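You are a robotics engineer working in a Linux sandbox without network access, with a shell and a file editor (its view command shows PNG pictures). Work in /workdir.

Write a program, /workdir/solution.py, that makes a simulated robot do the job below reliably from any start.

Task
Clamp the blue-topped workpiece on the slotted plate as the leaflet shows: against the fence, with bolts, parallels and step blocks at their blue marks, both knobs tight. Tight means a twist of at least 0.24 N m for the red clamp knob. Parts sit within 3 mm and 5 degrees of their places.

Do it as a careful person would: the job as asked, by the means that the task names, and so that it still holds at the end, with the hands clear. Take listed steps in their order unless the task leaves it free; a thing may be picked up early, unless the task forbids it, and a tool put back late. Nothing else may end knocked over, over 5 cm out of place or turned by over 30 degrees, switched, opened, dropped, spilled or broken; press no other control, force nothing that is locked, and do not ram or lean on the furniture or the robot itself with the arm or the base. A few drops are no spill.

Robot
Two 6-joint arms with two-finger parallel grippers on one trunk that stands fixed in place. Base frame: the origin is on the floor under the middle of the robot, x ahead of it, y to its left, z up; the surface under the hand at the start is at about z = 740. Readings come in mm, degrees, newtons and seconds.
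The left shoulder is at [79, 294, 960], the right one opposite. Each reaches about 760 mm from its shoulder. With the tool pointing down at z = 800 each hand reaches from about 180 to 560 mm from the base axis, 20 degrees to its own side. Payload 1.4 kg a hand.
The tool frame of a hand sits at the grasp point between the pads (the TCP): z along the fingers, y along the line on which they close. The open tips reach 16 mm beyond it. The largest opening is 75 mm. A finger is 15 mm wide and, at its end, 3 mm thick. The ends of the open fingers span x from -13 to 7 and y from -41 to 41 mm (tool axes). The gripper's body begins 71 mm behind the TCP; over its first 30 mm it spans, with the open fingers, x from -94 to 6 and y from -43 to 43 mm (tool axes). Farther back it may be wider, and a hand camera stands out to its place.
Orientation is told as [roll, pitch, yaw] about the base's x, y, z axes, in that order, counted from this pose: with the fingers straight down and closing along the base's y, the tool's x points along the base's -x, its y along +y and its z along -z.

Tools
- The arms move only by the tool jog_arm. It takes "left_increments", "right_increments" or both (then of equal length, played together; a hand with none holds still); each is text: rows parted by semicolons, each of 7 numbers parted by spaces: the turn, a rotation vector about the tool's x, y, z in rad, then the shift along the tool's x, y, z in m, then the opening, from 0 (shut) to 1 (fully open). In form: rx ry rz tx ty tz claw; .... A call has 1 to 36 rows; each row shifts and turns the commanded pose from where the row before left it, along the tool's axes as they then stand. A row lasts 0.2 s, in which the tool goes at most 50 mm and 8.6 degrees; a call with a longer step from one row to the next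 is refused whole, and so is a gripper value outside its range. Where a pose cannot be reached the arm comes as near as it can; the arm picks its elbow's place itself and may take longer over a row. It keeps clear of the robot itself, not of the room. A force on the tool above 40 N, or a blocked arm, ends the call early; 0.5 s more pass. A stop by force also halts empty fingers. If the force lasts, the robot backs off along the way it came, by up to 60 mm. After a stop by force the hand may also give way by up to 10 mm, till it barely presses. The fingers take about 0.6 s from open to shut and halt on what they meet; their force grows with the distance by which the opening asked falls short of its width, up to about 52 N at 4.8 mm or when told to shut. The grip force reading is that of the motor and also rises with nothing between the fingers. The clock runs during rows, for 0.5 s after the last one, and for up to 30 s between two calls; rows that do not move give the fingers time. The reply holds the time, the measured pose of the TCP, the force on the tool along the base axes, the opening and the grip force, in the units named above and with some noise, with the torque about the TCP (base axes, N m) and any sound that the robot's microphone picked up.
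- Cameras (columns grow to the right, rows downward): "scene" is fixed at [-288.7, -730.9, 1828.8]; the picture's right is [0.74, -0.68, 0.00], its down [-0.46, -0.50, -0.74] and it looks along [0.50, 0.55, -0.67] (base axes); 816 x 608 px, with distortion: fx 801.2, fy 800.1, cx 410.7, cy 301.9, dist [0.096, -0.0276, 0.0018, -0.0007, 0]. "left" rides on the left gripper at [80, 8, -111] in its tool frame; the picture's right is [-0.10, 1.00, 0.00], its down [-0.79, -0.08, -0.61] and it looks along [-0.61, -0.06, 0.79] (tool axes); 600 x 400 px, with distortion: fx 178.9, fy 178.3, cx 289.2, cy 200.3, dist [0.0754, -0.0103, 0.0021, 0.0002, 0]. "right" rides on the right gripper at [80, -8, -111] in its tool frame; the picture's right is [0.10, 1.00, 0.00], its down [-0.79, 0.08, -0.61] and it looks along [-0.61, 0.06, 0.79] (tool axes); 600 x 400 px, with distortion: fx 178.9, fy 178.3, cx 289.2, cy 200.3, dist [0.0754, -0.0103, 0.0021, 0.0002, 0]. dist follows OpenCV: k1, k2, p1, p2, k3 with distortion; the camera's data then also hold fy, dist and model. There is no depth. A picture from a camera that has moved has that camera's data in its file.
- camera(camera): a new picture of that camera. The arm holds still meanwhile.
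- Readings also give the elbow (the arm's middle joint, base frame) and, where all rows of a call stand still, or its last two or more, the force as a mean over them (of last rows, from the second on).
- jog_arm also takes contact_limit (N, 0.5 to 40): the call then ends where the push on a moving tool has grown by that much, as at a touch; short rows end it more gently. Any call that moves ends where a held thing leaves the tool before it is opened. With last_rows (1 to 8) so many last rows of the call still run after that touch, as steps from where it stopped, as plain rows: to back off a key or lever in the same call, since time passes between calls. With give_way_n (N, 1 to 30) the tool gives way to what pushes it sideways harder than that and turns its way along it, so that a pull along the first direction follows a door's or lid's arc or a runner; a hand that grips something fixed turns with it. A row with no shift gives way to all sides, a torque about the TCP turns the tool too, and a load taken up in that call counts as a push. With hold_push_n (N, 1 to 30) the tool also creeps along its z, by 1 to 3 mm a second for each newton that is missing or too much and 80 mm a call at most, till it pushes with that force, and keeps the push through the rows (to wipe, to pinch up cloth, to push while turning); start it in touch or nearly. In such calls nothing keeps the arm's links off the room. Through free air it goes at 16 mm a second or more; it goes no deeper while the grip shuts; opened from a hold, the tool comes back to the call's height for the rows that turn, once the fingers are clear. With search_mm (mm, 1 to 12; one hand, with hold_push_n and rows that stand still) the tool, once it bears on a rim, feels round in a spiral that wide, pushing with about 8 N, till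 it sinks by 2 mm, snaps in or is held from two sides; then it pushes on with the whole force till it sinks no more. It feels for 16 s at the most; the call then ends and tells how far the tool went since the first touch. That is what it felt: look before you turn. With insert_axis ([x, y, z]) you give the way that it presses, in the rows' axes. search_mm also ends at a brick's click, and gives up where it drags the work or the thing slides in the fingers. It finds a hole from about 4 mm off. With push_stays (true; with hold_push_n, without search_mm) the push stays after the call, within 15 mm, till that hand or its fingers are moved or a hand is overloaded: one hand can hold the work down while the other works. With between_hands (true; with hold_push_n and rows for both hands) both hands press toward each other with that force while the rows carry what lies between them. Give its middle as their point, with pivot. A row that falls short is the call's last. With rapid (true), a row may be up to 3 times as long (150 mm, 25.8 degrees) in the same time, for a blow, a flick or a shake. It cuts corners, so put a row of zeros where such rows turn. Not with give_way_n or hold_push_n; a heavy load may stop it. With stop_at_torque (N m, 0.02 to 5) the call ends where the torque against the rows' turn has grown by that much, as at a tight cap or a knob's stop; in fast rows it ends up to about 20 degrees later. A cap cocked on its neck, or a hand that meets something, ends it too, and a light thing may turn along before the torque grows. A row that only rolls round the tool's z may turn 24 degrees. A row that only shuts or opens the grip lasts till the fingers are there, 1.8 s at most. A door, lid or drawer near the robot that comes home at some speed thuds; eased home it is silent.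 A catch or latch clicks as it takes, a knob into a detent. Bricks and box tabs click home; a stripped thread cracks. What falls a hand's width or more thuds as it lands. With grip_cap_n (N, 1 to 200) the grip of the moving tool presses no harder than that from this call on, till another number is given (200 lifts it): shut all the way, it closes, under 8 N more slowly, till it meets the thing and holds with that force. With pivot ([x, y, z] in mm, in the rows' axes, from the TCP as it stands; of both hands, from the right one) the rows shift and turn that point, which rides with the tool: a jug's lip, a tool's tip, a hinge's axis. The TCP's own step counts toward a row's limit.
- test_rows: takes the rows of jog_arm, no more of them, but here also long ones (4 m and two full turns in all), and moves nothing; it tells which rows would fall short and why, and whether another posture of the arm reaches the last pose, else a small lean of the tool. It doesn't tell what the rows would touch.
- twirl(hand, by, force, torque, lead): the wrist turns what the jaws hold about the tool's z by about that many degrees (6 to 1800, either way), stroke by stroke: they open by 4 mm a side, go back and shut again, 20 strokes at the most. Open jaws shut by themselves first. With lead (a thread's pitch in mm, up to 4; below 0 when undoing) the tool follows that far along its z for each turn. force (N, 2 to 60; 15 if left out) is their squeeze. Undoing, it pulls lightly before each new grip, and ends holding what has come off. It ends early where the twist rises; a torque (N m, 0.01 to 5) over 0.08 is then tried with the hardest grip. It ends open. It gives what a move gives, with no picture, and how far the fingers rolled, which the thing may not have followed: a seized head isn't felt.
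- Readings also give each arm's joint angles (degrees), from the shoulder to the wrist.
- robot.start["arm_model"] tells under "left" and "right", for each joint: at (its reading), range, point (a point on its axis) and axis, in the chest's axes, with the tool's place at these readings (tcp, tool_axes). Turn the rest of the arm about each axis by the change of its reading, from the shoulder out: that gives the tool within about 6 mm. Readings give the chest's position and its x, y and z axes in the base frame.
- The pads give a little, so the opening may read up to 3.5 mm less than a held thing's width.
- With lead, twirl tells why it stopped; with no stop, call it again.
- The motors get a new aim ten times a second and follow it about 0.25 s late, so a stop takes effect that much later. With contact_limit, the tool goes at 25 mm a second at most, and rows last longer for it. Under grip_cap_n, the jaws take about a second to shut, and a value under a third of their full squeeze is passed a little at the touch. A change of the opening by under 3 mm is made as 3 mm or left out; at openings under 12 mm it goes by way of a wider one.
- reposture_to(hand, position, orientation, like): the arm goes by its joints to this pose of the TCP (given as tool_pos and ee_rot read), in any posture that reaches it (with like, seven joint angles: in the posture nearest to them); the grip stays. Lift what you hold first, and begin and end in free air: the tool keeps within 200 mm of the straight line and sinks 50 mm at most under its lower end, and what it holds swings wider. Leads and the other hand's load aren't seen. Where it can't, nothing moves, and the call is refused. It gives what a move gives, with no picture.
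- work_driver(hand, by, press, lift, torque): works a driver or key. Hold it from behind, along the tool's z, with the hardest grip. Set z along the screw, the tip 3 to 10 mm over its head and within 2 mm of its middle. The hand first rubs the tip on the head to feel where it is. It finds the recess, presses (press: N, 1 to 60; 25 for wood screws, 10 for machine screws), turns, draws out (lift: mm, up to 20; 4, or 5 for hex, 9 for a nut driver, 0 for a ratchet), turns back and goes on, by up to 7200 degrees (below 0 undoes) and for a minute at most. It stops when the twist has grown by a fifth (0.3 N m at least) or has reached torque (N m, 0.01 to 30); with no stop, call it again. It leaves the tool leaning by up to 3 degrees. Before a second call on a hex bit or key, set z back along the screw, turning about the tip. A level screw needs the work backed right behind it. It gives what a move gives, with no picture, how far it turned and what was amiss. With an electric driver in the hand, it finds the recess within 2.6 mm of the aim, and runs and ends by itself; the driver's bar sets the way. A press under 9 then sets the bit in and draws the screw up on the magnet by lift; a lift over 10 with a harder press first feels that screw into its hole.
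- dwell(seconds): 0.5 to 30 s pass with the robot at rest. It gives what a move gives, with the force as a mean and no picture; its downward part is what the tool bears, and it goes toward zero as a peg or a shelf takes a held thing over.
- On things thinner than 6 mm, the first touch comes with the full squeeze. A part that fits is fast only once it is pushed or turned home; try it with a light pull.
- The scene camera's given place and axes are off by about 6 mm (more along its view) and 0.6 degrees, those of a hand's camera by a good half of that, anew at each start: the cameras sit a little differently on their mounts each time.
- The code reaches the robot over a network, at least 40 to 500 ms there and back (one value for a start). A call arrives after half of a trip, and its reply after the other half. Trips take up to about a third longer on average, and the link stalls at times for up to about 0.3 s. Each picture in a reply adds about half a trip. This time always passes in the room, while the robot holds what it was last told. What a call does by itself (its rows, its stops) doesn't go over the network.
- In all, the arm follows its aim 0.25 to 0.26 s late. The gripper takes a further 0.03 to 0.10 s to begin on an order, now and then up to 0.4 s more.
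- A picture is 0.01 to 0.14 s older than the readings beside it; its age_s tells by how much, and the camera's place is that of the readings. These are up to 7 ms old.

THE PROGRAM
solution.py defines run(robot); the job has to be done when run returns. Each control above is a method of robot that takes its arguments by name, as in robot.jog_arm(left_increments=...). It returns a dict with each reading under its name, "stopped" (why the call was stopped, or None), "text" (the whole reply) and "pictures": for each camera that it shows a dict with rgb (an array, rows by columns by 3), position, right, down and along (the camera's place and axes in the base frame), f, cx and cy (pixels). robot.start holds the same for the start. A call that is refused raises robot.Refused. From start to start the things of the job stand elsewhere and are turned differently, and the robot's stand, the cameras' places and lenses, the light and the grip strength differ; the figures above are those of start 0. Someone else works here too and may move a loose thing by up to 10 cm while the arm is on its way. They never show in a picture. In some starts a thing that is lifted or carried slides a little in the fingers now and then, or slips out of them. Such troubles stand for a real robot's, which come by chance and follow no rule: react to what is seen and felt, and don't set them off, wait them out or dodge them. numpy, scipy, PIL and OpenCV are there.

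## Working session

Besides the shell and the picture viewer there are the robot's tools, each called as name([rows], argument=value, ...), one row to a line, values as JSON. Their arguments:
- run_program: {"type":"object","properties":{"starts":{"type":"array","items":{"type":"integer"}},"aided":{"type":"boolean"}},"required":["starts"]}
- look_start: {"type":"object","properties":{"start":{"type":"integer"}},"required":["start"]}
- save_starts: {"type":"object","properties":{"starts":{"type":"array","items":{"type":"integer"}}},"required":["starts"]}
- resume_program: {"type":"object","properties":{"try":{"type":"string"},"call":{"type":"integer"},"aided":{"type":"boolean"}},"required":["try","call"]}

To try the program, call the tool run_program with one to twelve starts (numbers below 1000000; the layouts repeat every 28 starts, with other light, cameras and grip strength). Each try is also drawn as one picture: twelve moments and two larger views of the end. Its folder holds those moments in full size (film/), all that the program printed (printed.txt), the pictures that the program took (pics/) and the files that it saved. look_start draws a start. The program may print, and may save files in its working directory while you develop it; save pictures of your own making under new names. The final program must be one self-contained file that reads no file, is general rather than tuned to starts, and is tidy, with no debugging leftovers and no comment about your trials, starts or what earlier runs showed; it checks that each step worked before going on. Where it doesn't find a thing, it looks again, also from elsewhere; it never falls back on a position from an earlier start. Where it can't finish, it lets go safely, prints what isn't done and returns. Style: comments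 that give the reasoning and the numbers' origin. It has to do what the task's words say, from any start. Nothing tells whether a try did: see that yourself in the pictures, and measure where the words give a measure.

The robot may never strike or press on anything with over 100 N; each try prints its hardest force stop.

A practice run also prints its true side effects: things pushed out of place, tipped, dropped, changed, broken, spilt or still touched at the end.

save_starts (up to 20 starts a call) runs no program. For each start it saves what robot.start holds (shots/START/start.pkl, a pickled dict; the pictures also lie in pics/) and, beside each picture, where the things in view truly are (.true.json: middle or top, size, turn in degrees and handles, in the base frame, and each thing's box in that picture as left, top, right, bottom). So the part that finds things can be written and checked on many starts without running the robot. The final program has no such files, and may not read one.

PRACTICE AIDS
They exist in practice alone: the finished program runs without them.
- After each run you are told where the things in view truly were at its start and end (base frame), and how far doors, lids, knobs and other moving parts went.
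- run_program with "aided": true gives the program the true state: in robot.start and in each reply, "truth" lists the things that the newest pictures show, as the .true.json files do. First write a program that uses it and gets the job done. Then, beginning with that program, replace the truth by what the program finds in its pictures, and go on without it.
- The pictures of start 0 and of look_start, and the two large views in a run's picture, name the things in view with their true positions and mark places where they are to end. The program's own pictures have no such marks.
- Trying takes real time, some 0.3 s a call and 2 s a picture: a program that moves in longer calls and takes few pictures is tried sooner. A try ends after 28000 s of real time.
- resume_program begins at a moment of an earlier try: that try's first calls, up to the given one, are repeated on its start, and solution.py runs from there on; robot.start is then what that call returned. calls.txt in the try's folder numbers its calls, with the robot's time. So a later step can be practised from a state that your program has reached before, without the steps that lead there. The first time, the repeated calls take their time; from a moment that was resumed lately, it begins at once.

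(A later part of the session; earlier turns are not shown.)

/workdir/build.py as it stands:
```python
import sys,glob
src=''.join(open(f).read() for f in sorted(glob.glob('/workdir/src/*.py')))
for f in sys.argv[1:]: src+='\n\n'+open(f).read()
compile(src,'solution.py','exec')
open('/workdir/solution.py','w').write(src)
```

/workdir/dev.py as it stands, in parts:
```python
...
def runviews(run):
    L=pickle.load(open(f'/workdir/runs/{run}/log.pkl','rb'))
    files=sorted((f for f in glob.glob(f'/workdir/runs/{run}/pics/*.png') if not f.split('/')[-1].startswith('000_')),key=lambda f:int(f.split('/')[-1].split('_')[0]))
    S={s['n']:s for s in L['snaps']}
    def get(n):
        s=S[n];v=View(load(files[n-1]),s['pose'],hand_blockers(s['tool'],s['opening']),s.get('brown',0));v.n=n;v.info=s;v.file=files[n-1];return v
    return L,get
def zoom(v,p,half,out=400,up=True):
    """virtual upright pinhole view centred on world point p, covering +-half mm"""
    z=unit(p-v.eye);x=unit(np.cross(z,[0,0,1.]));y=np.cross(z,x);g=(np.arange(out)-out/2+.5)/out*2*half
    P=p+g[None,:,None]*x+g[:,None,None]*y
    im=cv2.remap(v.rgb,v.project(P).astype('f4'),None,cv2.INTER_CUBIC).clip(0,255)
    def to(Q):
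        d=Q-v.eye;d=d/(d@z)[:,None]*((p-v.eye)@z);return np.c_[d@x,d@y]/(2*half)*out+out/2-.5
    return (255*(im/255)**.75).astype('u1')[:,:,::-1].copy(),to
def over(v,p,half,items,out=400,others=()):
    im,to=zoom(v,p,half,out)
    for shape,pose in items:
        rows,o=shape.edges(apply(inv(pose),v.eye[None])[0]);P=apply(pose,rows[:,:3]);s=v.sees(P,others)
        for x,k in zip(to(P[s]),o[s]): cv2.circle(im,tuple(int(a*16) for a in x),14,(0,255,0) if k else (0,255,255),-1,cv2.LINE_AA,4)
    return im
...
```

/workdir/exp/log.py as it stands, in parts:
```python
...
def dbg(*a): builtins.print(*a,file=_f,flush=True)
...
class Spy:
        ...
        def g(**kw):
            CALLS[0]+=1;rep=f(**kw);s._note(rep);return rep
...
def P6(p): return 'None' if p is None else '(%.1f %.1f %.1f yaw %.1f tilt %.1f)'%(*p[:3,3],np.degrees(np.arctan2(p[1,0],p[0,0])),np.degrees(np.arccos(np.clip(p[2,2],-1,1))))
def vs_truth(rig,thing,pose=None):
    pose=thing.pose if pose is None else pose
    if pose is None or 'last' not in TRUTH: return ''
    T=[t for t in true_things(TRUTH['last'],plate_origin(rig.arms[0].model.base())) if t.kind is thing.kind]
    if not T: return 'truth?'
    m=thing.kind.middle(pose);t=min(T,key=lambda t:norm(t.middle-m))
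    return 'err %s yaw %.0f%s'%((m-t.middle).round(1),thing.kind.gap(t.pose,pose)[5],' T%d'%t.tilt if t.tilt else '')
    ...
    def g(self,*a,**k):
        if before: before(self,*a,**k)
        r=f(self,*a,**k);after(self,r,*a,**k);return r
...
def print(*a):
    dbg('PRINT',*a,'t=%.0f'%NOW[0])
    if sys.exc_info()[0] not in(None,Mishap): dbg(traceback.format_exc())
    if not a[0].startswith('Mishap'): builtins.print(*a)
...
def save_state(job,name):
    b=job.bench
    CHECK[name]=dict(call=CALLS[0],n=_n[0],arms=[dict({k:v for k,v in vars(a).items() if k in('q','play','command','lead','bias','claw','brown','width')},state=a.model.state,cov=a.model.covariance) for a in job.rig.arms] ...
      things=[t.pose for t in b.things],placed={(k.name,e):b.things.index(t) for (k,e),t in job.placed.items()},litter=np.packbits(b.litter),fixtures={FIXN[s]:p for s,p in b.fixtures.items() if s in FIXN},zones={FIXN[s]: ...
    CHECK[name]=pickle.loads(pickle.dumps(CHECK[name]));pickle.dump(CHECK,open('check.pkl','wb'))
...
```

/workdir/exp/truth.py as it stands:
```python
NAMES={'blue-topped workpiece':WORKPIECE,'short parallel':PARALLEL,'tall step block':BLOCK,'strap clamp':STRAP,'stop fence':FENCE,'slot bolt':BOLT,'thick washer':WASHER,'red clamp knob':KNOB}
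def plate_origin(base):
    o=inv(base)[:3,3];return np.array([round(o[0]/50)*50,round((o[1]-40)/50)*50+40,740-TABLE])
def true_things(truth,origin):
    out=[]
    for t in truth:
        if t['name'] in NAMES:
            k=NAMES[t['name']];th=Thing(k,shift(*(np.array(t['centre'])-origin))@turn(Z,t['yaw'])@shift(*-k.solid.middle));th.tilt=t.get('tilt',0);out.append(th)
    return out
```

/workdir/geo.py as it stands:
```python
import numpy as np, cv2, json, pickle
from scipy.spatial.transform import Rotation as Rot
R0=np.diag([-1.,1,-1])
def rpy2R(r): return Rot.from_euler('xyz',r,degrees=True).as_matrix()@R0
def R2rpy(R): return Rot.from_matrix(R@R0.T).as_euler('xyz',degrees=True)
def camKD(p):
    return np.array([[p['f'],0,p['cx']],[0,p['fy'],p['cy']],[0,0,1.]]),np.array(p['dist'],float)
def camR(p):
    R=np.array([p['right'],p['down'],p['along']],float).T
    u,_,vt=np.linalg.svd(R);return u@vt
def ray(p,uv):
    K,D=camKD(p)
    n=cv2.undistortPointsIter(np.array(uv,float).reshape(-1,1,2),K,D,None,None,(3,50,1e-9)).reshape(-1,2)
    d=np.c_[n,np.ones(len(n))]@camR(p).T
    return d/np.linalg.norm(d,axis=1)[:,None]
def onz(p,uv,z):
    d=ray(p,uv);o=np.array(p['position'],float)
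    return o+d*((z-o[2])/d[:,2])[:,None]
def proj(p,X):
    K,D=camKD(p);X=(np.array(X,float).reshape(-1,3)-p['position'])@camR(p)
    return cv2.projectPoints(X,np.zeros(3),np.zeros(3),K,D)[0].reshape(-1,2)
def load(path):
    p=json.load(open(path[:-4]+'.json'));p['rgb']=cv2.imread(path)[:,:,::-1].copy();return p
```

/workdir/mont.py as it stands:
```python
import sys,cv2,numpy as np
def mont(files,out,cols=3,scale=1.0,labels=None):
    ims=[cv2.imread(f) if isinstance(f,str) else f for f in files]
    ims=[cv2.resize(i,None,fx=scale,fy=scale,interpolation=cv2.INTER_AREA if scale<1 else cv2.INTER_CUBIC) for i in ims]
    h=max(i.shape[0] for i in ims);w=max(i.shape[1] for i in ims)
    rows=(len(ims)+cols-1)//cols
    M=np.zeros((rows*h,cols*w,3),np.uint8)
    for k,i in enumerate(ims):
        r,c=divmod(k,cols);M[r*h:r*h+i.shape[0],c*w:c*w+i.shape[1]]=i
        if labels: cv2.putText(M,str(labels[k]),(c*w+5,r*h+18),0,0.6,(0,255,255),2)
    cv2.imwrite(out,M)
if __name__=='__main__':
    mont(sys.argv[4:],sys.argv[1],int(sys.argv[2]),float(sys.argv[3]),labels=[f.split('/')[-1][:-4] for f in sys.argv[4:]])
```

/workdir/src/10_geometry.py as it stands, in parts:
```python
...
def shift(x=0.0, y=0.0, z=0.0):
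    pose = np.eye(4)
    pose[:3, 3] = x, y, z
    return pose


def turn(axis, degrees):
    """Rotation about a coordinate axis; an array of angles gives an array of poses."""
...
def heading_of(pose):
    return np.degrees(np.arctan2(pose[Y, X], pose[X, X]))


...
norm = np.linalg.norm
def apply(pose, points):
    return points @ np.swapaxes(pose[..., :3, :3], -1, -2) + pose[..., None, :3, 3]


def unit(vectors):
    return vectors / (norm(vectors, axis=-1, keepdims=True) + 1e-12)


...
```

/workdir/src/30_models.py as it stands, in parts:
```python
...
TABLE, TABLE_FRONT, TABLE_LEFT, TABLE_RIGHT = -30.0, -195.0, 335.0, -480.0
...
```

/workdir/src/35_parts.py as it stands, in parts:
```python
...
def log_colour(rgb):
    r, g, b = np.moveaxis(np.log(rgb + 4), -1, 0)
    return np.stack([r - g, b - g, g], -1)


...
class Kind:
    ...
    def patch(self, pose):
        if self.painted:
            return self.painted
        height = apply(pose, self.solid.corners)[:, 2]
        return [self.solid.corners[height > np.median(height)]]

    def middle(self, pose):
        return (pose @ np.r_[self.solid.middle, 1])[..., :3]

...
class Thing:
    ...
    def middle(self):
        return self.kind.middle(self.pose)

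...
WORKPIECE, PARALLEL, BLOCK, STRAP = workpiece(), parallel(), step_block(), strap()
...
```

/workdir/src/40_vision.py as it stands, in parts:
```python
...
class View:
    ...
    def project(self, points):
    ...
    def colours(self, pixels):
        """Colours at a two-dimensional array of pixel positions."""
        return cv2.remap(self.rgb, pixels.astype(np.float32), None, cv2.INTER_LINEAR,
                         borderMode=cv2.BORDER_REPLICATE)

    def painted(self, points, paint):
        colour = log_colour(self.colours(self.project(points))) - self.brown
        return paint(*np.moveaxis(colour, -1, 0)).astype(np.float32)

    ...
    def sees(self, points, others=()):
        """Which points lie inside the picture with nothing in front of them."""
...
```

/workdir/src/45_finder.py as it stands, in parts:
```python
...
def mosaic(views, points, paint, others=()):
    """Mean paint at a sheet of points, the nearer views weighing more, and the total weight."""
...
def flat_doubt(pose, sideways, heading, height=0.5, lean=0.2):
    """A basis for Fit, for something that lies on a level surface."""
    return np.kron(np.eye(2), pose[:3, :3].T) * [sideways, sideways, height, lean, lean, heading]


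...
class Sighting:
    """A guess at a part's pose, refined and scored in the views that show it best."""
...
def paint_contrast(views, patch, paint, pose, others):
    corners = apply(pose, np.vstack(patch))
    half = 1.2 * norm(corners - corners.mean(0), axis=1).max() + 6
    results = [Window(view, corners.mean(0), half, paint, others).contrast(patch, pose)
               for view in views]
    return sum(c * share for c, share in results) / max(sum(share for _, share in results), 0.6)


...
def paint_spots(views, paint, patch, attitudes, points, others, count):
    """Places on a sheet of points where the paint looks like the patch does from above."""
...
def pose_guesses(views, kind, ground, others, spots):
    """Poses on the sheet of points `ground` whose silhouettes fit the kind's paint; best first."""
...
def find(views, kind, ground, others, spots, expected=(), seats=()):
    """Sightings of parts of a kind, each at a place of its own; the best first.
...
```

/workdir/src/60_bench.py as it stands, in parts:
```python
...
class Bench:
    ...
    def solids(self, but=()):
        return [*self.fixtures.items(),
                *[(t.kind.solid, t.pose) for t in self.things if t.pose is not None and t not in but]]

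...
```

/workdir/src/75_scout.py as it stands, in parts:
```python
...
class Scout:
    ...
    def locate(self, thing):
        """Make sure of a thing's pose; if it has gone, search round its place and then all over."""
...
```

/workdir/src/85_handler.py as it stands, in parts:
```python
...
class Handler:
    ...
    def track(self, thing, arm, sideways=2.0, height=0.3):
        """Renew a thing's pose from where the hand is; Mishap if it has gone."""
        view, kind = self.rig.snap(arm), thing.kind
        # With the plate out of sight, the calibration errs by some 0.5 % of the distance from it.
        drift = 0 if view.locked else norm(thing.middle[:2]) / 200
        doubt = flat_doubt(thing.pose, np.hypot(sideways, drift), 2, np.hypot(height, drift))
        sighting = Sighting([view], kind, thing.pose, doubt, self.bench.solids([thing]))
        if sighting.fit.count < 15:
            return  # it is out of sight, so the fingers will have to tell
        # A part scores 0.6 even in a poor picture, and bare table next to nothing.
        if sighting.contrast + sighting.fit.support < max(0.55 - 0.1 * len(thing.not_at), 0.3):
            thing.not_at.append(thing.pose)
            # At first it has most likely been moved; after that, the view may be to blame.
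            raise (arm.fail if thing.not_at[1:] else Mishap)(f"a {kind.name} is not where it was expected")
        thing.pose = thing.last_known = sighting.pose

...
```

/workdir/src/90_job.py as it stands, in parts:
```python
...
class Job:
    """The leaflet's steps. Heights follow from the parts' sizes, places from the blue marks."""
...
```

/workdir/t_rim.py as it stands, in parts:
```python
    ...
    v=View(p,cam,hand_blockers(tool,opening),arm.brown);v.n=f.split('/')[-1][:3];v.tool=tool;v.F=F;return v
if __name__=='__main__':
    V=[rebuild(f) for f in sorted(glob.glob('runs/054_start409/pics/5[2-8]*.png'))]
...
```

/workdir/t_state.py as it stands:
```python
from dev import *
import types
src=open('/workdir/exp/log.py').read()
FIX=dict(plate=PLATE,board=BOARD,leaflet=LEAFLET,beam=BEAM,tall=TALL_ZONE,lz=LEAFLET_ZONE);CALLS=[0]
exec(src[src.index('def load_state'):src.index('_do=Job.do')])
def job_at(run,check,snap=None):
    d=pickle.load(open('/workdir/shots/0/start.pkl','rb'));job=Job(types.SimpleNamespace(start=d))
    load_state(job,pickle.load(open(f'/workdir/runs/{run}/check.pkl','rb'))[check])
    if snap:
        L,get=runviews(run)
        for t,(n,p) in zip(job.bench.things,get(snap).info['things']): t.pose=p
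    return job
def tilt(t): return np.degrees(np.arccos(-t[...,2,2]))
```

View /workdir/runs/060_start424/film.png

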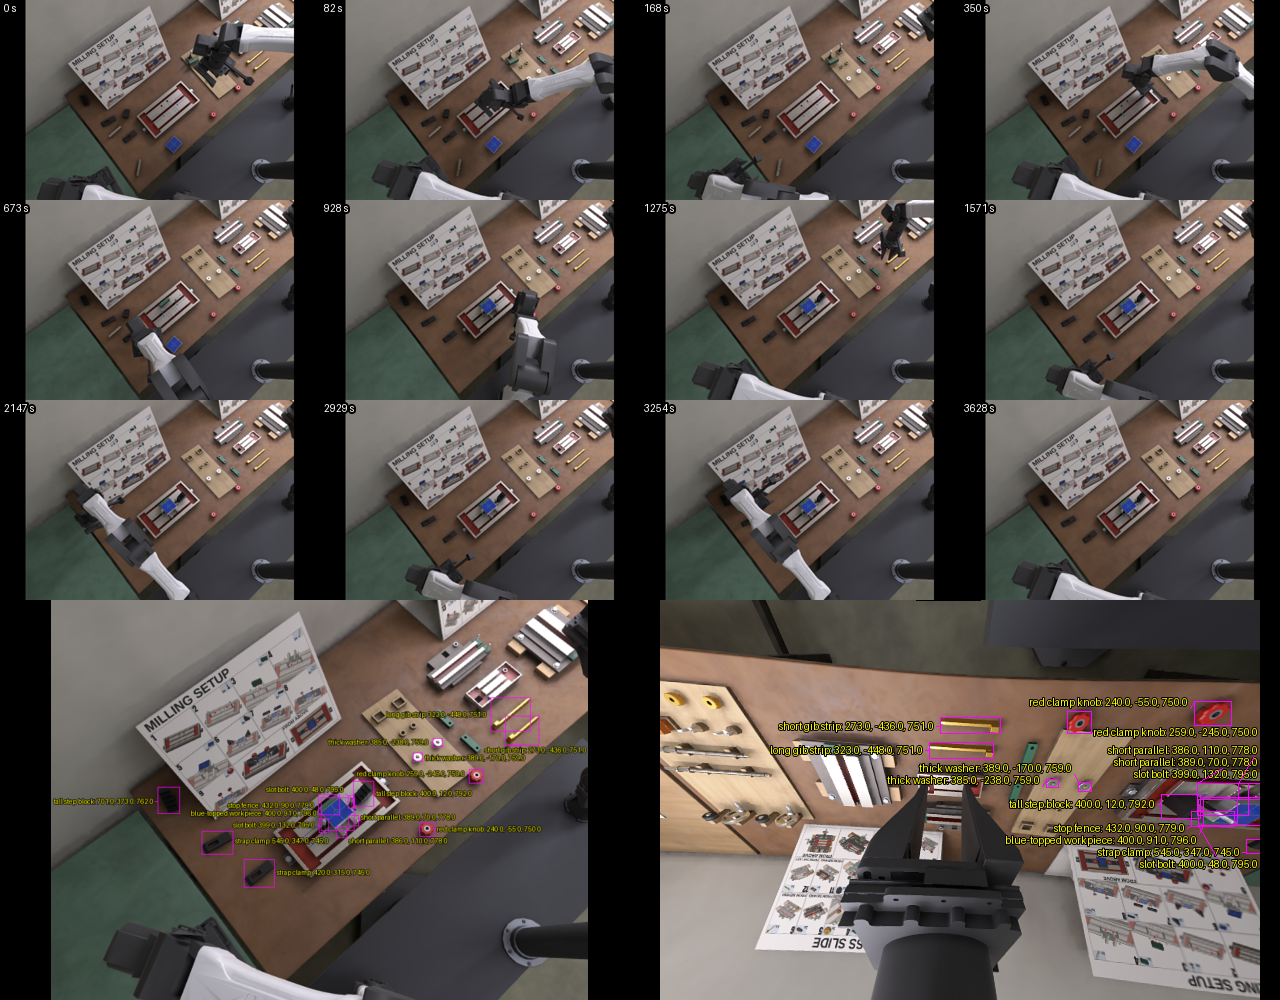

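```bash
cd /workdir && export OMP_NUM_THREADS=1 && cat > exp/farblock.py <<'E'
def _bld(self):
    save_state(self,'surveyed')
    for t in self.bench.things: dbg('PRINT survey',t.kind.name,P6(t.pose),vs_truth(self.rig,t))
    for t in self.bench.things:
        if t.kind is BLOCK and (t.pose is None or norm(t.middle)>300):
            try: self.scout.locate(t)
            except Mishap as m: dbg('PRINT',m)
            dbg('PRINT located',P6(t.pose),vs_truth(self.rig,t))
Job.build=_bld;Job.inspect=lambda s:None
E
python build.py exp/truth.py exp/log.py exp/farblock.py; grep -n "^def black" -B3 -A8 src/*.py | cut -d- -f3-; grep -n "^def not_table" -A8 src/*.py | cut -d- -f3-; grep -n "def painted" -B22 -A14 src/40_vision.py
```

```text
    return ramp(blue - red, 0.12, 0.3) * ramp(blue, 0.7, 0.45) * ramp(red, -0.5, -0.38)


src/35_parts.py:22:def black(red, blue, light):
    shade = ramp(light, -0.7, -1.0) * ramp(red, 0.3, 0.15) * ramp(red, -0.5, -0.38)
    return np.maximum(grey(red, blue, light) * ramp(light, 0.3, -0.1), shade)


def steel(red, blue, light):
    return grey(red, blue, light) * ramp(light, -0.25, 0.05)


src/35_parts.py:47:def not_table(red, blue, light):
    return ramp(np.hypot(red, blue) + ramp(abs(light), 0.8, 1.2), 0.14, 0.24)


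# ---------------------------------------------------------------- the parts
# A part's frame has its origin in the middle of its foot and z up, as it is built in.
# All sizes were measured in close pictures.

def turns(count):
17-
18-    @property
19-    def eye(self):
20-        return self.pose[:3, 3]
21-
22-    def project(self, points):
23-        local = (points - self.eye) @ self.pose[:3, :3]
24-        x, y = np.moveaxis(local[..., :2] / np.maximum(local[..., 2:], 1e-3), -1, 0)
25-        k1, k2, p1, p2, _ = self.distortion
26-        # The lens polynomial folds back far outside the picture, so it is cut off there.
27-        r2 = np.minimum(x * x + y * y, 5)
28-        gain = 1 + k1 * r2 + k2 * r2 * r2
29-        bent = [x * gain + 2 * p1 * x * y + p2 * (r2 + 2 * x * x),
30-                y * gain + 2 * p2 * x * y + p1 * (r2 + 2 * y * y)]
31-        pixels = np.stack(bent, -1) * self.focal + self.centre
32-        return np.where((r2 < 5)[..., None], pixels, -999.0)
33-
34-    def colours(self, pixels):
35-        """Colours at a two-dimensional array of pixel positions."""
36-        return cv2.remap(self.rgb, pixels.astype(np.float32), None, cv2.INTER_LINEAR,
37-                         borderMode=cv2.BORDER_REPLICATE)
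38-
39:    def painted(self, points, paint):
40-        colour = log_colour(self.colours(self.project(points))) - self.brown
41-        return paint(*np.moveaxis(colour, -1, 0)).astype(np.float32)
42-
43-    def frames(self, pixels):
44-        return ((pixels > 4) & (pixels < np.array(self.rgb.shape[1::-1]) - 5)).all(-1)
45-
46-    def sees(self, points, others=()):
47-        """Which points lie inside the picture with nothing in front of them."""
48-        seen = self.frames(self.project(points))
49-        rays = unit(points - self.eye)
50-        for solid, pose in self.blockers + list(others):
51-            middle = apply(pose, solid.middle[None])[0] - self.eye
52-            close = seen & (middle @ middle - (rays @ middle) ** 2 < solid.radius ** 2)
53-            if close.any():
```

run_program(starts=[424], aided=true)

```text
start 424: the program ran to its end; ended at 193 s after 122 calls; force stops 0; side effects: none; picture: runs/061_start424/film.png
truly, at the start (base frame, mm): stop fence middle [506.0, -172.0, 767.0], turned 78.0 degrees; blue-topped workpiece middle [257.0, 184.0, 750.0], turned -82.0 degrees; slot bolt middle [539.0, -178.0, 787.0], turned -93.0 degrees; short parallel middle [284.0, 367.0, 748.0], turned -139.0 degrees; tall step block middle [518.0, 260.0, 762.0], turned 134.0 degrees; strap clamp middle [545.0, 347.0, 745.0], turned -100.0 degrees; thick washer middle [389.0, -170.0, 759.0], turned -93.0 degrees; slot bolt middle [535.0, -246.0, 787.0], turned -93.0 degrees; short parallel middle [481.0, 353.0, 748.0], turned 3.0 degrees; tall step block middle [701.0, 373.0, 762.0], turned -20.0 degrees; strap clamp middle [420.0, 315.0, 745.0], turned -91.0 degrees; thick washer middle [385.0, -238.0, 759.0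], turned -93.0 degrees; red clamp knob middle [240.0, -55.0, 750.0], turned -57.0 degrees; red clamp knob middle [259.0, -245.0, 750.0], turned -137.0 degrees; clamping kit board middle [427.0, -206.0, 752.0], turned -93.0 degrees; bearing cap middle [330.0, -305.0, 746.0], turned 0.0 degrees
truly, at the end (base frame, mm): stop fence middle [506.0, -172.0, 767.0], turned 78.0 degrees; blue-topped workpiece middle [257.0, 184.0, 750.0], turned -82.0 degrees; slot bolt middle [539.0, -178.0, 787.0], turned -93.0 degrees; short parallel middle [284.0, 367.0, 748.0], turned -139.0 degrees; tall step block middle [518.0, 260.0, 762.0], turned 134.0 degrees; strap clamp middle [545.0, 347.0, 745.0], turned -100.0 degrees; thick washer middle [389.0, -170.0, 759.0], turned -93.0 degrees; slot bolt middle [535.0, -246.0, 787.0], turned -93.0 degrees; short parallel middle [481.0, 353.0, 748.0], turned 3.0 degrees; tall step block middle [701.0, 373.0, 762.0], turned -20.0 degrees; strap clamp middle [420.0, 315.0, 745.0], turned -91.0 degrees; thick washer middle [385.0, -238.0, 759.0], turned -93.0 degrees; red clamp knob middle [240.0, -55.0, 750.0], turned -57.0 degrees; red clamp knob middle [259.0, -245.0, 750.0], turned -137.0 degrees; short gib strip middle [273.0, -436.0, 751.0], turned 0.0 degrees; long gib strip middle [323.0, -448.0, 751.0], turned 0.0 degrees
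Not done: bolt not placed; bolt not placed; fence not placed; parallel not placed; parallel not placed; workpiece not placed; step block not placed; step block not placed; strap not placed; strap not placed; washer not placed; washer not placed; knob not placed; knob not placed.
```

```bash
cd /workdir && export OMP_NUM_THREADS=1 && grep -vE "^    snap" runs/061_start424/dbg.txt | cut -c1-230 | tail -40; cat dev.py | head -50; sed -n 1,22p src/35_parts.py
```

```text
     grip 25.0 -> 24.8
     grip 75.0 -> 75.1
     grip 25.0 -> 24.8
     grip 75.0 -> 75.1
   sightings bolt [24, 25, 26] 1.00+0.66 [ 135. -336.   17.] | 0.91+0.55 [ 139. -268.   17.] | 0.35+0.46 [152. 288.   9.] | 0.37+0.25 [154. 261. -22.]
   sightings fence [24, 25, 26] 0.79+0.66 [ 106. -263.   -3.] | 0.72+0.62 [  26. -397.  -22.] | 0.56+0.31 [ -71. -406.  -25.] | 0.51+0.26 [ -71. -388.  -11.]
   sightings parallel [24, 25, 26] 0.88+0.68 [ 83. 264. -19.] | 0.60+0.69 [ 111. -462.  -21.] | -0.11+0.52 [  17. -398.  -22.] | 0.17+0.16 [  -6. -405.  -28.]
   sightings workpiece [24, 25, 26] 0.84+0.70 [-143.   94.  -20.] | 0.42+0.50 [-153.   93.   -7.] | 0.31+0.16 [ 210. -116.   -5.] | 0.20+0.35 [-130.   90.   -2.]
   sightings step block [24, 25, 26] 0.78+0.57 [118. 170.  -7.] | 0.63+0.30 [112. 176. -23.] | 0.63+0.28 [ 21. 230. -27.] | 0.65+0.24 [145. 253. -25.]
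   sightings strap [24, 25, 26] 0.83+0.56 [ 21. 226. -25.] | 0.84+0.54 [145. 258. -25.] | 0.57+0.32 [154. 280.   5.]
   sightings washer [24, 25, 26] 0.56+0.77 [ -11. -260.  -11.] | 0.42+0.79 [ -15. -328.  -11.] | 0.10+0.30 [-163. -147.  -29.] | 0.12+0.18 [ 85. 285. -29.]
   sightings knob [24, 25, 26] 0.68+0.54 [-160. -145.  -19.] | 0.56+0.56 [-141. -335.  -19.]
   sightings bearing cap [24, 25, 26] 0.84+0.64 [ -71. -395.  -24.] | 0.81+0.59 [  25. -395.  -23.] | 0.49+0.24 [ 106. -262.  -15.]
   sightings parallel [24, 25, 26] 0.60+0.69 [ 111. -462.  -21.] | -0.14+0.57 [  29. -397.  -20.] | 0.17+0.16 [  -6. -405.  -28.] | -0.08+0.42 [  10. -396.  -20.]
   sightings step block [24, 25, 26] 0.37+0.11 [142. 275.  -8.] | 0.41+0.06 [138. 245. -16.] | 0.38+0.14 [301. 275. -18.]
   sightings step block [37, 38, 39] 0.66+0.22 [145. 246.  -8.]
PRINT survey bolt (135.0 -336.4 -22.5 yaw 86.8 tilt 0.2) err [ -3.9 -68.3  -0.5] yaw -0
PRINT survey bolt (139.0 -268.4 -22.3 yaw 86.8 tilt 0.2) err [ 0.1 -0.3 -0.3] yaw -0
PRINT survey fence (106.1 -262.6 -22.5 yaw 78.6 tilt 0.0) err [ 0.1 -0.6 -0.5] yaw 1
PRINT survey parallel (83.1 264.0 -26.6 yaw 2.8 tilt 0.0) err [2.1 1.  3.4] yaw -0
PRINT survey parallel (111.3 -465.4 -28.4 yaw 89.5 tilt 29.2) err [  30.4 -724.5    0.6] yaw 84
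PRINT survey workpiece (-143.2 93.7 -29.7 yaw 98.2 tilt 0.1) err [-0.2 -0.3  0.3] yaw 0
PRINT survey step block (118.0 169.7 -29.8 yaw 134.1 tilt 0.1) err [ 0.  -0.3  0.7] yaw 0
PRINT survey step block (145.1 245.7 -30.7 yaw 74.6 tilt 0.0) err [27.2 75.7 -0.2] yaw -59
PRINT survey strap (20.6 225.7 -29.8 yaw -91.6 tilt 0.0) err [0.6 0.7 0.2] yaw -1
PRINT survey strap (145.2 257.7 -29.9 yaw -100.2 tilt 0.0) err [0.3 0.7 0.1] yaw -0
PRINT survey washer (-11.2 -260.3 -13.3 yaw -3.2 tilt 0.2) truth?
PRINT survey washer (-15.1 -328.2 -13.0 yaw -3.2 tilt 0.2) truth?
PRINT survey knob (-159.5 -145.4 -29.4 yaw 33.5 tilt 0.0) err [ 0.5 -0.4  0.6] yaw 0
PRINT survey knob (-141.2 -335.1 -29.3 yaw -2.4 tilt 0.0) err [-0.2 -0.1  0.7] yaw -0
PRINT Not done: bolt not placed; bolt not placed; fence not placed; parallel not placed; parallel not placed; workpiece not placed; step block not placed; step block not placed; strap not placed; strap not placed; washer not place
import glob,pickle,json,time,sys
exec(compile(''.join(open(f).read() for f in sorted(glob.glob('/workdir/src/*.py'))),'src','exec'))
from geo import load
from mont import mont
np.set_printoptions(precision=2,suppress=True,linewidth=200)
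def draw(view,items,crop=None,k=4,others=(),raw=False):
    """items: [(shape,pose)]; returns BGR crop around the first item"""
    P=[]
    for shape,pose in items:
        rows,out=shape.edges(apply(inv(pose),view.eye[None])[0]);p=apply(pose,rows[:,:3]);s=view.sees(p,others);P.append((view.project(p[s]),out[s]))
    if crop is None or np.isscalar(crop):
        u=P[0][0] if len(P[0][0]) else np.array([[300,200.]]);c=(u.min(0)+u.max(0))/2;r=crop or max(30,(u.max(0)-u.min(0)).max()/2+12)
        k=k if crop else 200/r;crop=(c[0]-r,c[1]-r,c[0]+r,c[1]+r)
    M=np.array([[k,0,-crop[0]*k],[0,k,-crop[1]*k]],float)
    im=cv2.warpAffine(view.rgb,M,(int((crop[2]-crop[0])*k),int((crop[3]-crop[1])*k)),flags=cv2.INTER_CUBIC).clip(0,255)
    im=(255*(im/255)**.75).astype('u1')[:,:,::-1].copy()
    if not raw:
      for u,out in P:
        for x,o in zip(u*k+M[:,2],out): cv2.circle(im,tuple(int(v*16) for v in x),12,(0,255,0) if o else (0,255,255),-1,cv2.LINE_AA,4)
    return im
def runviews(run):
    L=pickle.load(open(f'/workdir/runs/{run}/log.pkl','rb'))
    files=sorted((f for f in glob.glob(f'/workdir/runs/{run}/pics/*.png') if not f.split('/')[-1].startswith('000_')),key=lambda f:int(f.split('/')[-1].split('_')[0]))
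    S={s['n']:s for s in L['snaps']}
    def get(n):
        s=S[n];v=View(load(files[n-1]),s['pose'],hand_blockers(s['tool'],s['opening']),s.get('brown',0));v.n=n;v.info=s;v.file=files[n-1];return v
    return L,get
def zoom(v,p,half,out=400,up=True):
    """virtual upright pinhole view centred on world point p, covering +-half mm"""
    z=unit(p-v.eye);x=unit(np.cross(z,[0,0,1.]));y=np.cross(z,x);g=(np.arange(out)-out/2+.5)/out*2*half
    P=p+g[None,:,None]*x+g[:,None,None]*y
    im=cv2.remap(v.rgb,v.project(P).astype('f4'),None,cv2.INTER_CUBIC).clip(0,255)
    def to(Q):
        d=Q-v.eye;d=d/(d@z)[:,None]*((p-v.eye)@z);return np.c_[d@x,d@y]/(2*half)*out+out/2-.5
    return (255*(im/255)**.75).astype('u1')[:,:,::-1].copy(),to
def over(v,p,half,items,out=400,others=()):
    im,to=zoom(v,p,half,out)
    for shape,pose in items:
        rows,o=shape.edges(apply(inv(pose),v.eye[None])[0]);P=apply(pose,rows[:,:3]);s=v.sees(P,others)
        for x,k in zip(to(P[s]),o[s]): cv2.circle(im,tuple(int(a*16) for a in x),14,(0,255,0) if k else (0,255,255),-1,cv2.LINE_AA,4)
    return im
def plane(v,o,ex,ey,rx,ry,k=10,tick=5):
    """rectify onto the plane o+a*ex+b*ey (b up), with ticks"""
    a=np.arange(rx[0],rx[1],1/k)+.5/k;b=np.arange(ry[1],ry[0],-1/k)-.5/k
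    P=np.array(o,float)+a[None,:,None]*np.array(ex,float)+b[:,None,None]*np.array(ey,float)
    im=cv2.remap(v.rgb,v.project(P).astype('f4'),None,cv2.INTER_CUBIC).clip(0,255)
    im=(255*(im/255)**.6).astype('u1')[:,:,::-1].copy()
    for x in np.arange(np.ceil(rx[0]/tick)*tick,rx[1],tick):
        for y in np.arange(np.ceil(ry[0]/tick)*tick,ry[1],tick):
            c=(int((x-rx[0])*k),int((ry[1]-y)*k));cv2.drawMarker(im,c,(0,255,255) if x and y else (0,0,255),cv2.MARKER_CROSS,5,1)


# ---------------------------------------------------------------- colours
# Pictures are compared with the table's brown: `red` and `blue` are the logarithms of these
# channels over the green one, `light` is that of green, and all three are zero on the table.
# Each paint tells from 0 to 1 how well a colour fits; the ramps lie between the measured
# colours of table and parts.

def log_colour(rgb):
    r, g, b = np.moveaxis(np.log(rgb + 4), -1, 0)
    return np.stack([r - g, b - g, g], -1)


def ramp(value, low, high):
    return ((value - low) / (high - low)).clip(0, 1)


def grey(red, blue, light):
    return ramp(blue - red, 0.12, 0.3) * ramp(blue, 0.7, 0.45) * ramp(red, -0.5, -0.38)


def black(red, blue, light):
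```

```bash
cd /workdir && export OMP_NUM_THREADS=1 && python - <<'E'
from t_state import *
L,get=runviews('061_start424');job=job_at('061_start424','surveyed')
V=[get(s['n']) for s in L['snaps']]
p=np.array([301,283,-8.]);true=shift(301,283,-30)@turn(Z,-20);true=shift(*(p-BLOCK.middle(true)))@true
others=job.bench.solids([t for t in job.bench.things if t.kind is BLOCK])
print({k:v[:3,3].round() for k,v in zip('pblx',job.bench.fixtures.values())},V[0].brown,TABLE_LEFT,TABLE_RIGHT,TABLE_FRONT)
R=sorted([v for v in V if v.sees(p[None],others)[0]],key=lambda v:norm(v.eye-p))[:4]
ims=[]
for v in R:
    print(v.n,round(norm(v.eye-p)),v.locked if hasattr(v,'locked') else '',v.info['locked'],'contrast',paint_contrast([v],BLOCK.patch(true),black,true,others))
    ims.append(over(v,p,70,[(BLOCK.solid,true)],300))
for v in R:
    im,to=zoom(v,p,70,300)
    z=unit(p-v.eye);x=unit(np.cross(z,[0,0,1.]));y=np.cross(z,x);g=(np.arange(300)-150+.5)/300*140
    P=p+g[None,:,None]*x+g[:,None,None]*y
    ims.append(cv2.cvtColor((255*v.painted(P,black)).astype('u1'),cv2.COLOR_GRAY2BGR))
    c=log_colour(v.colours(v.project(P)))-v.brown
    print('  block',c[140:160,140:160].mean((0,1)),'around',[c[a-8:a+8,b-8:b+8].mean((0,1)) for a,b in((150,60),(150,240),(250,150),(50,150))],'rgb',v.colours(v.project(P))[140:160,140:160].mean((0,1)))
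mont(ims,'tmp/f424.png',4)
s=Sighting(V,BLOCK,true,flat_doubt(true,2.5,4,2),others);print(s.contrast,s.fit.support,s.fit.count,s.middle,[v.n for v in s.views])
E
```

```text
{'p': array([0., 0., 0.]), 'b': array([-396.,  -91., -772.]), 'l': array([201.,  18., -30.]), 'x': array([  27., -297.,  -30.])} [0. 0. 0.] 335.0 -480.0 -195.0
12 265 False True contrast 0.4252897
38 269 False False contrast 0.7323208
36 351 False False contrast 0.8726815
10 504 False True contrast 0.37989056
  block [-0.24  0.26 -1.51] around [array([-0.  , -0.01, -0.43]), array([ 0.04, -0.1 , -1.11]), array([ 0.  , -0.03, -0.35]), array([ 0.04, -0.08, -0.67])] rgb [14.54 13.63 14.44]
  block [-0.23  0.25 -1.58] around [array([ 0.02, -0.04, -0.52]), array([ 0.02, -0.07, -0.86]), array([ 0.02, -0.07, -0.52]), array([-0.  , -0.01, -0.59])] rgb [13.28 12.39 12.95]
  block [-0.26  0.25 -1.73] around [array([ 0.01, -0.04, -0.43]), array([-0.19,  0.17,  0.36]), array([ 0.02, -0.08, -0.46]), array([-0.24,  0.18, -0.19])] rgb [10.39  9.92 10.53]
  block [-0.23  0.28 -1.88] around [array([ 0.02, -0.07, -0.52]), array([ 0.04, -0.13, -0.98]), array([ 0.02, -0.08, -0.39]), array([-0.24,  0.16,  0.03])] rgb [8.5  7.84 8.63]
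0.67565084 0.46332643599897433 264 [302.63 283.2   -7.15] [12, 38, 36]
```

View /workdir/tmp/f424.png

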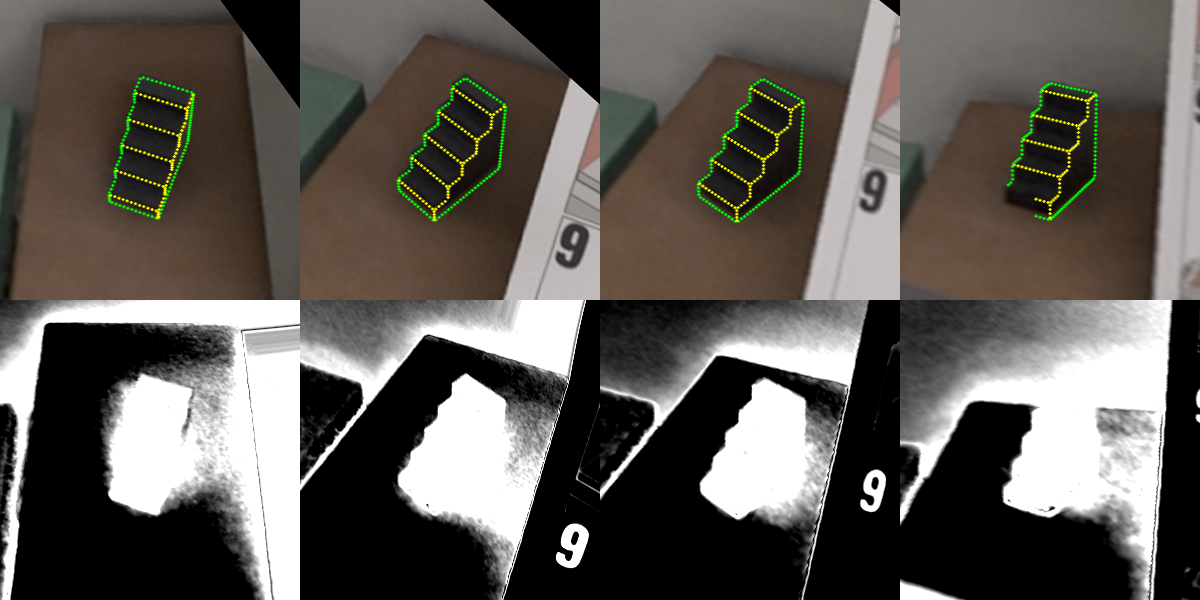

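```bash
cd /workdir && export OMP_NUM_THREADS=1 && grep -n "def ground" -A12 src/60_bench.py; grep -n "def on_table" -A6 src/*.py | cut -d- -f3-; cat > t_424.py <<'E'
from t_state import *
L,get=runviews('061_start424');job=job_at('061_start424','surveyed')
V=[get(s['n']) for s in L['snaps']]
for v in V: v.brown=job.rig.arms[v.info['name']=='right'].brown
p=np.array([301,283,-8.]);true=shift(301,283,-30)@turn(Z,-20);true=shift(*(p-BLOCK.middle(true)))@true
T=[t for t in job.bench.things if t.kind is BLOCK][1:]
others=job.bench.solids(T)
if __name__=='__main__':
  print(len(V),[(v.n,v.info['name'][0]) for v in V])
  W=V[3:13]+V[16:]
  ground=job.bench.ground(np.zeros(3),500)
  for rest in BLOCK.rests:
    patch=BLOCK.patch(rest);offset=apply(rest,np.vstack(patch)).mean(0)
    att=turn(Z,np.arange(0,360,9))@shift(*-offset)@rest
    print(paint_spots(W,black,patch,att,ground+[0,0,offset[2]],others,11)[:,:2].round().tolist())
  im,w=mosaic(W,ground+[0,0,18],black,others);cv2.imwrite('tmp/mo.png',cv2.resize((255*np.where(w>0,im,.3)).astype('u1')[::-1,::-1],None,fx=2.5,fy=2.5))
  for g in pose_guesses(W,BLOCK,ground,others,11)[:20]: print(BLOCK.middle(g).round(),round(heading_of(g)),g[2,2].round(),end=' | ')
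  print()
  for s in find(W,BLOCK,ground,others,11): print(s.middle.round(),'%.2f %.2f'%(s.contrast,s.fit.support),end=' | ')
E
python t_424.py
```

```text
86:    def ground(self, centre, half):
87-        """The part of the table within `half` of a point, raised where the board lies, and
88-        where the plate does once anything can have fallen on it."""
89-        first, last = self.cells(centre - half), self.cells(centre + half)
90-        points = self.table[first[0]:last[0] + 1, first[1]:last[1] + 1].copy()
91-        for solid, half_size, top in ((BOARD, (150, 62), TABLE + 8), (PLATE, (70, 142), 0)):
92-            if solid in self.fixtures and (solid is BOARD or self.begun):
93-                local = apply(inv(self.fixtures[solid]), points)[..., :2]
94-                points[(abs(local) < half_size).all(-1), 2] = top
95-        return points
96-
97-    def cells(self, points):
98-        cells = np.rint((points[..., :2] - self.table[0, 0, :2]) / self.CELL).astype(int)
src/30_models.py:75:def on_table(point):
    """Whether a part can have its middle there. TABLE_FRONT is 5 mm short of the table's edge
    and TABLE_LEFT 10 mm; a knob may stand right at it."""
    return point[X] > TABLE_FRONT - 2.5 and TABLE_RIGHT + 4 < point[Y] < TABLE_LEFT + 10


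def plate_marks():
35 [(3, 'l'), (4, 'l'), (5, 'l'), (6, 'l'), (7, 'l'), (8, 'l'), (9, 'l'), (10, 'l'), (11, 'l'), (12, 'l'), (13, 'l'), (16, 'r'), (17, 'r'), (18, 'r'), (19, 'r'), (20, 'r'), (21, 'r'), (22, 'r'), (23, 'r'), (24, 'r'), (25, 'r'), (26, 'r'), (27, 'r'), (28, 'r'), (29, 'r'), (30, 'r'), (31, 'r'), (32, 'r'), (33, 'r'), (34, 'l'), (35, 'l'), (36, 'l'), (37, 'l'), (38, 'l'), (39, 'l')]
[[282.0, 282.0], [142.0, 265.0], [22.0, 220.0], [160.0, -475.0], [120.0, 160.0], [-18.0, 150.0], [135.0, -270.0], [18.0, 150.0], [-18.0, -478.0], [75.0, -475.0], [10.0, -150.0]]
[[22.0, 222.0], [145.0, 260.0], [295.0, 282.0], [-28.0, 150.0], [155.0, -480.0], [132.0, -265.0], [25.0, 152.0], [-115.0, 282.0], [-195.0, 325.0], [-5.0, -475.0], [-195.0, 238.0]]
[[18.0, 220.0], [295.0, 272.0], [142.0, 248.0], [-25.0, 150.0], [152.0, -475.0], [122.0, -258.0], [45.0, 145.0], [-120.0, 288.0], [-195.0, 325.0], [-5.0, -480.0], [-195.0, 238.0]]
[[142.0, 250.0], [20.0, 230.0], [298.0, 288.0], [-25.0, 148.0], [135.0, -268.0], [158.0, -478.0], [35.0, 148.0], [-115.0, 288.0], [-195.0, 318.0], [-5.0, -480.0], [-195.0, 232.0]]
[145. 257. -24.] 81 -1.0 | [145. 256. -24.] -99 -1.0 | [120. 168.  -8.] 135 1.0 | [147. 269.  -8.] -99 1.0 | [144. 247.  -8.] 81 1.0 | [ 23. 232. -24.] -90 -1.0 | [ 23. 232. -24.] 90 -1.0 | [ 14. 235. -18.] 36 0.0 | [152. 253. -18.] 126 0.0 | [ 14. 239. -18.] -54 0.0 | [152. 253. -18.] -144 0.0 | [ 29. 244. -18.] -126 0.0 | [ 21. 214.  -8.] -90 1.0 | [ 31. 238. -18.] 135 0.0 | [139. 255. -17.] 36 0.0 | [139. 255. -18.] -54 0.0 | [303. 280. -18.] 90 0.0 | [299. 295. -18.] -135 0.0 | [298. 295. -18.] -45 0.0 | [303. 281. -18.] 180 0.0 | 
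[118. 170.  -7.] 0.74 0.44 | [148. 260. -21.] 0.67 0.37 | [145. 244.  -9.] 0.65 0.20 | [ 24. 230. -28.] 0.66 0.21 | [ 21. 213.  -7.] 0.52 0.26 | [ 29. 247. -19.] 0.50 0.11 | [306. 274. -19.] 0.42 0.13 | 
```

View /workdir/tmp/mo.png

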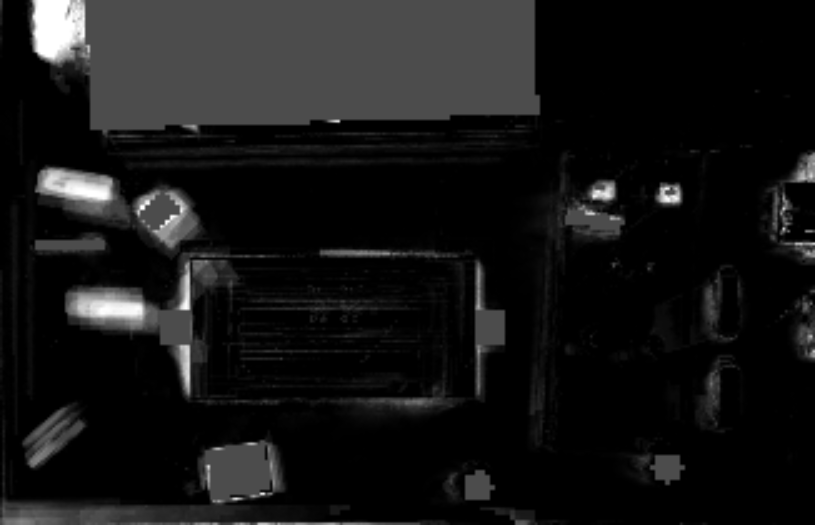

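```bash
cd /workdir && export OMP_NUM_THREADS=1 && sed -n 1,84p src/60_bench.py; sed -n 1,17p src/40_vision.py; cat t_asg2.py | head -40; nproc
```

```text
# ---------------------------------------------------------------- the bench

class Relief:
    """Height map of the bench in 1 mm cells, to tell how much room a hand has.

    A hand that is above the map can also be lifted straight out.
    """

    CORNER, SIZE = np.array([-450, -600]), (850, 1250)
    MARGINS = np.array([0, 1, 2, 3, 5, 8, 12, 20])

    def __init__(self, solids, floor):
        height = np.full(self.SIZE, floor, np.float32)
        for solid, pose in solids:
            self.stamp(height, solid, pose)
        discs = [cv2.getStructuringElement(cv2.MORPH_ELLIPSE, (2 * m + 1,) * 2) if m < 6
                 else np.ones((int(1.7 * m) | 1,) * 2, np.uint8) for m in self.MARGINS]
        self.maps = np.stack([cv2.dilate(height, disc) for disc in discs], -1)

    def stamp(self, height, solid, pose):
        for piece, planes in zip(solid.pieces, solid.planes):
            corners = apply(pose, piece)[:, :2] - self.CORNER
            low = np.floor(corners.min(0)).astype(int).clip(0, self.SIZE)
            high = np.ceil(corners.max(0) + 1).astype(int).clip(0, self.SIZE)
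            x, y = np.ogrid[low[0]:high[0], low[1]:high[1]]
            top, bottom = np.inf, -np.inf
            for a, b, c, d in np.unique(planes, axis=0) @ inv(pose):
                level = a * (x + self.CORNER[0]) + b * (y + self.CORNER[1]) + d
                if c > -1e-4:
                    top = np.minimum(top, -level / max(c, 1e-4))
                else:
                    bottom = np.maximum(bottom, -level / c)
            cells = height[low[0]:high[0], low[1]:high[1]]
            np.maximum(cells, top, out=cells, where=top > bottom, casting="unsafe")

    def below(self, points):
        """The greatest height within each of the MARGINS round the points."""
        cells = np.rint(points[..., :2] - self.CORNER).astype(int).clip(0, np.subtract(self.SIZE, 1))
        return self.maps[cells[..., 0], cells[..., 1]]

    def room(self, points, headroom):
        """Sideways room (mm) of each set of points; -1 if one lacks `headroom` below it."""
        above = points[..., 2:].astype(np.float32) - np.float32(headroom) > self.below(points)
        return np.r_[-1, self.MARGINS][above.all(-2).sum(-1)]

    def hand_room(self, tools, opening, headroom=1.0):
        """Sideways room of the whole hand at each pose. The body is modelled more coarsely
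        than the fingers, so it is given 3 mm more below and 5 mm more all round."""
        room = self.room(apply(tools, BODY_SKIN), headroom + 3)
        room = np.where(room == self.MARGINS[-1], room, room - 5)
        opening = np.broadcast_to(opening, room.shape)
        for side in (1, -1):
            free = room >= 0
            finger = (FINGER_SKIN + opening[free, None, None] * [0, 0.5, 0]) * [1, side, 1]
            room[free] = np.minimum(room[free], self.room(apply(tools[free], finger), headroom))
        return room


class Bench:
    """What is known to lie where."""

    PARTS = {BOLT: 2, FENCE: 1, PARALLEL: 2, WORKPIECE: 1, BLOCK: 2, STRAP: 2, WASHER: 2, KNOB: 2}
    CELL = 2.5
    LITTER_TOP = TABLE + 24  # the other jobs' parts on this table are no higher

    def __init__(self):
        self.things = [Thing(kind) for kind, count in self.PARTS.items() for _ in range(count)]
        self.begun = False
        self.fixtures = {PLATE: np.eye(4)}
        self.zones = {LEAFLET_ZONE: np.eye(4), TALL_ZONE: np.eye(4)}  # these bar hands, not sight
        self.table = level_grid((TABLE_FRONT, 330), (TABLE_RIGHT, TABLE_LEFT), self.CELL, TABLE)
        self.litter = np.zeros(self.table.shape[:2], bool)  # where things of no known kind lie

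    def missing(self, kind=None):
        return [t for t in self.things if t.pose is None and kind in (None, t.kind)]

    def solids(self, but=()):
        return [*self.fixtures.items(),
                *[(t.kind.solid, t.pose) for t in self.things if t.pose is not None and t not in but]]

    def relief(self, but=(), floor=TABLE):
        return Relief([*self.solids(but), *self.zones.items()], floor)


# ---------------------------------------------------------------- pictures and edge fitting

class View:
    """A picture with its camera's pose and the solids (with poses) that may block its sight."""

    def __init__(self, picture, pose, blockers=(), brown=0, locked=False):
        self.rgb = picture["rgb"].astype(np.float32)
        self.brown = brown  # the table's log_colour for this camera
        self.focal = np.array([picture["f"], picture["fy"]])
        self.centre = np.array([picture["cx"], picture["cy"]])
        self.distortion = np.array(picture["dist"], float)
        self.pose = pose
        self.blockers = list(blockers)
        self.locked = locked  # whether its pose has been measured on the plate

from t_find import *
import types
for r in eval(sys.argv[1]):
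    V,T,L,o,views=prep(r);b=Bench();b.fixtures[BOARD]=find_board(V['survey']).pose;b.fixtures[LEAFLET]=find_leaflet(V['survey']);sc=Scout(types.SimpleNamespace(bench=b))
    t0=time.time();sc.assign(V['survey'],b.missing(BOLT),.9);sc.assign(V['survey'],b.missing(),1.1);sc.assign(V['survey'],b.missing(),.65)
    print(r,'%.0fs'%(time.time()-t0),' '.join('%s:%s'%(t.kind.name[:4],None if t.pose is None else int(min(norm(u.middle-t.middle) for u in T if u.kind is t.kind))) for t in b.things))
1
```

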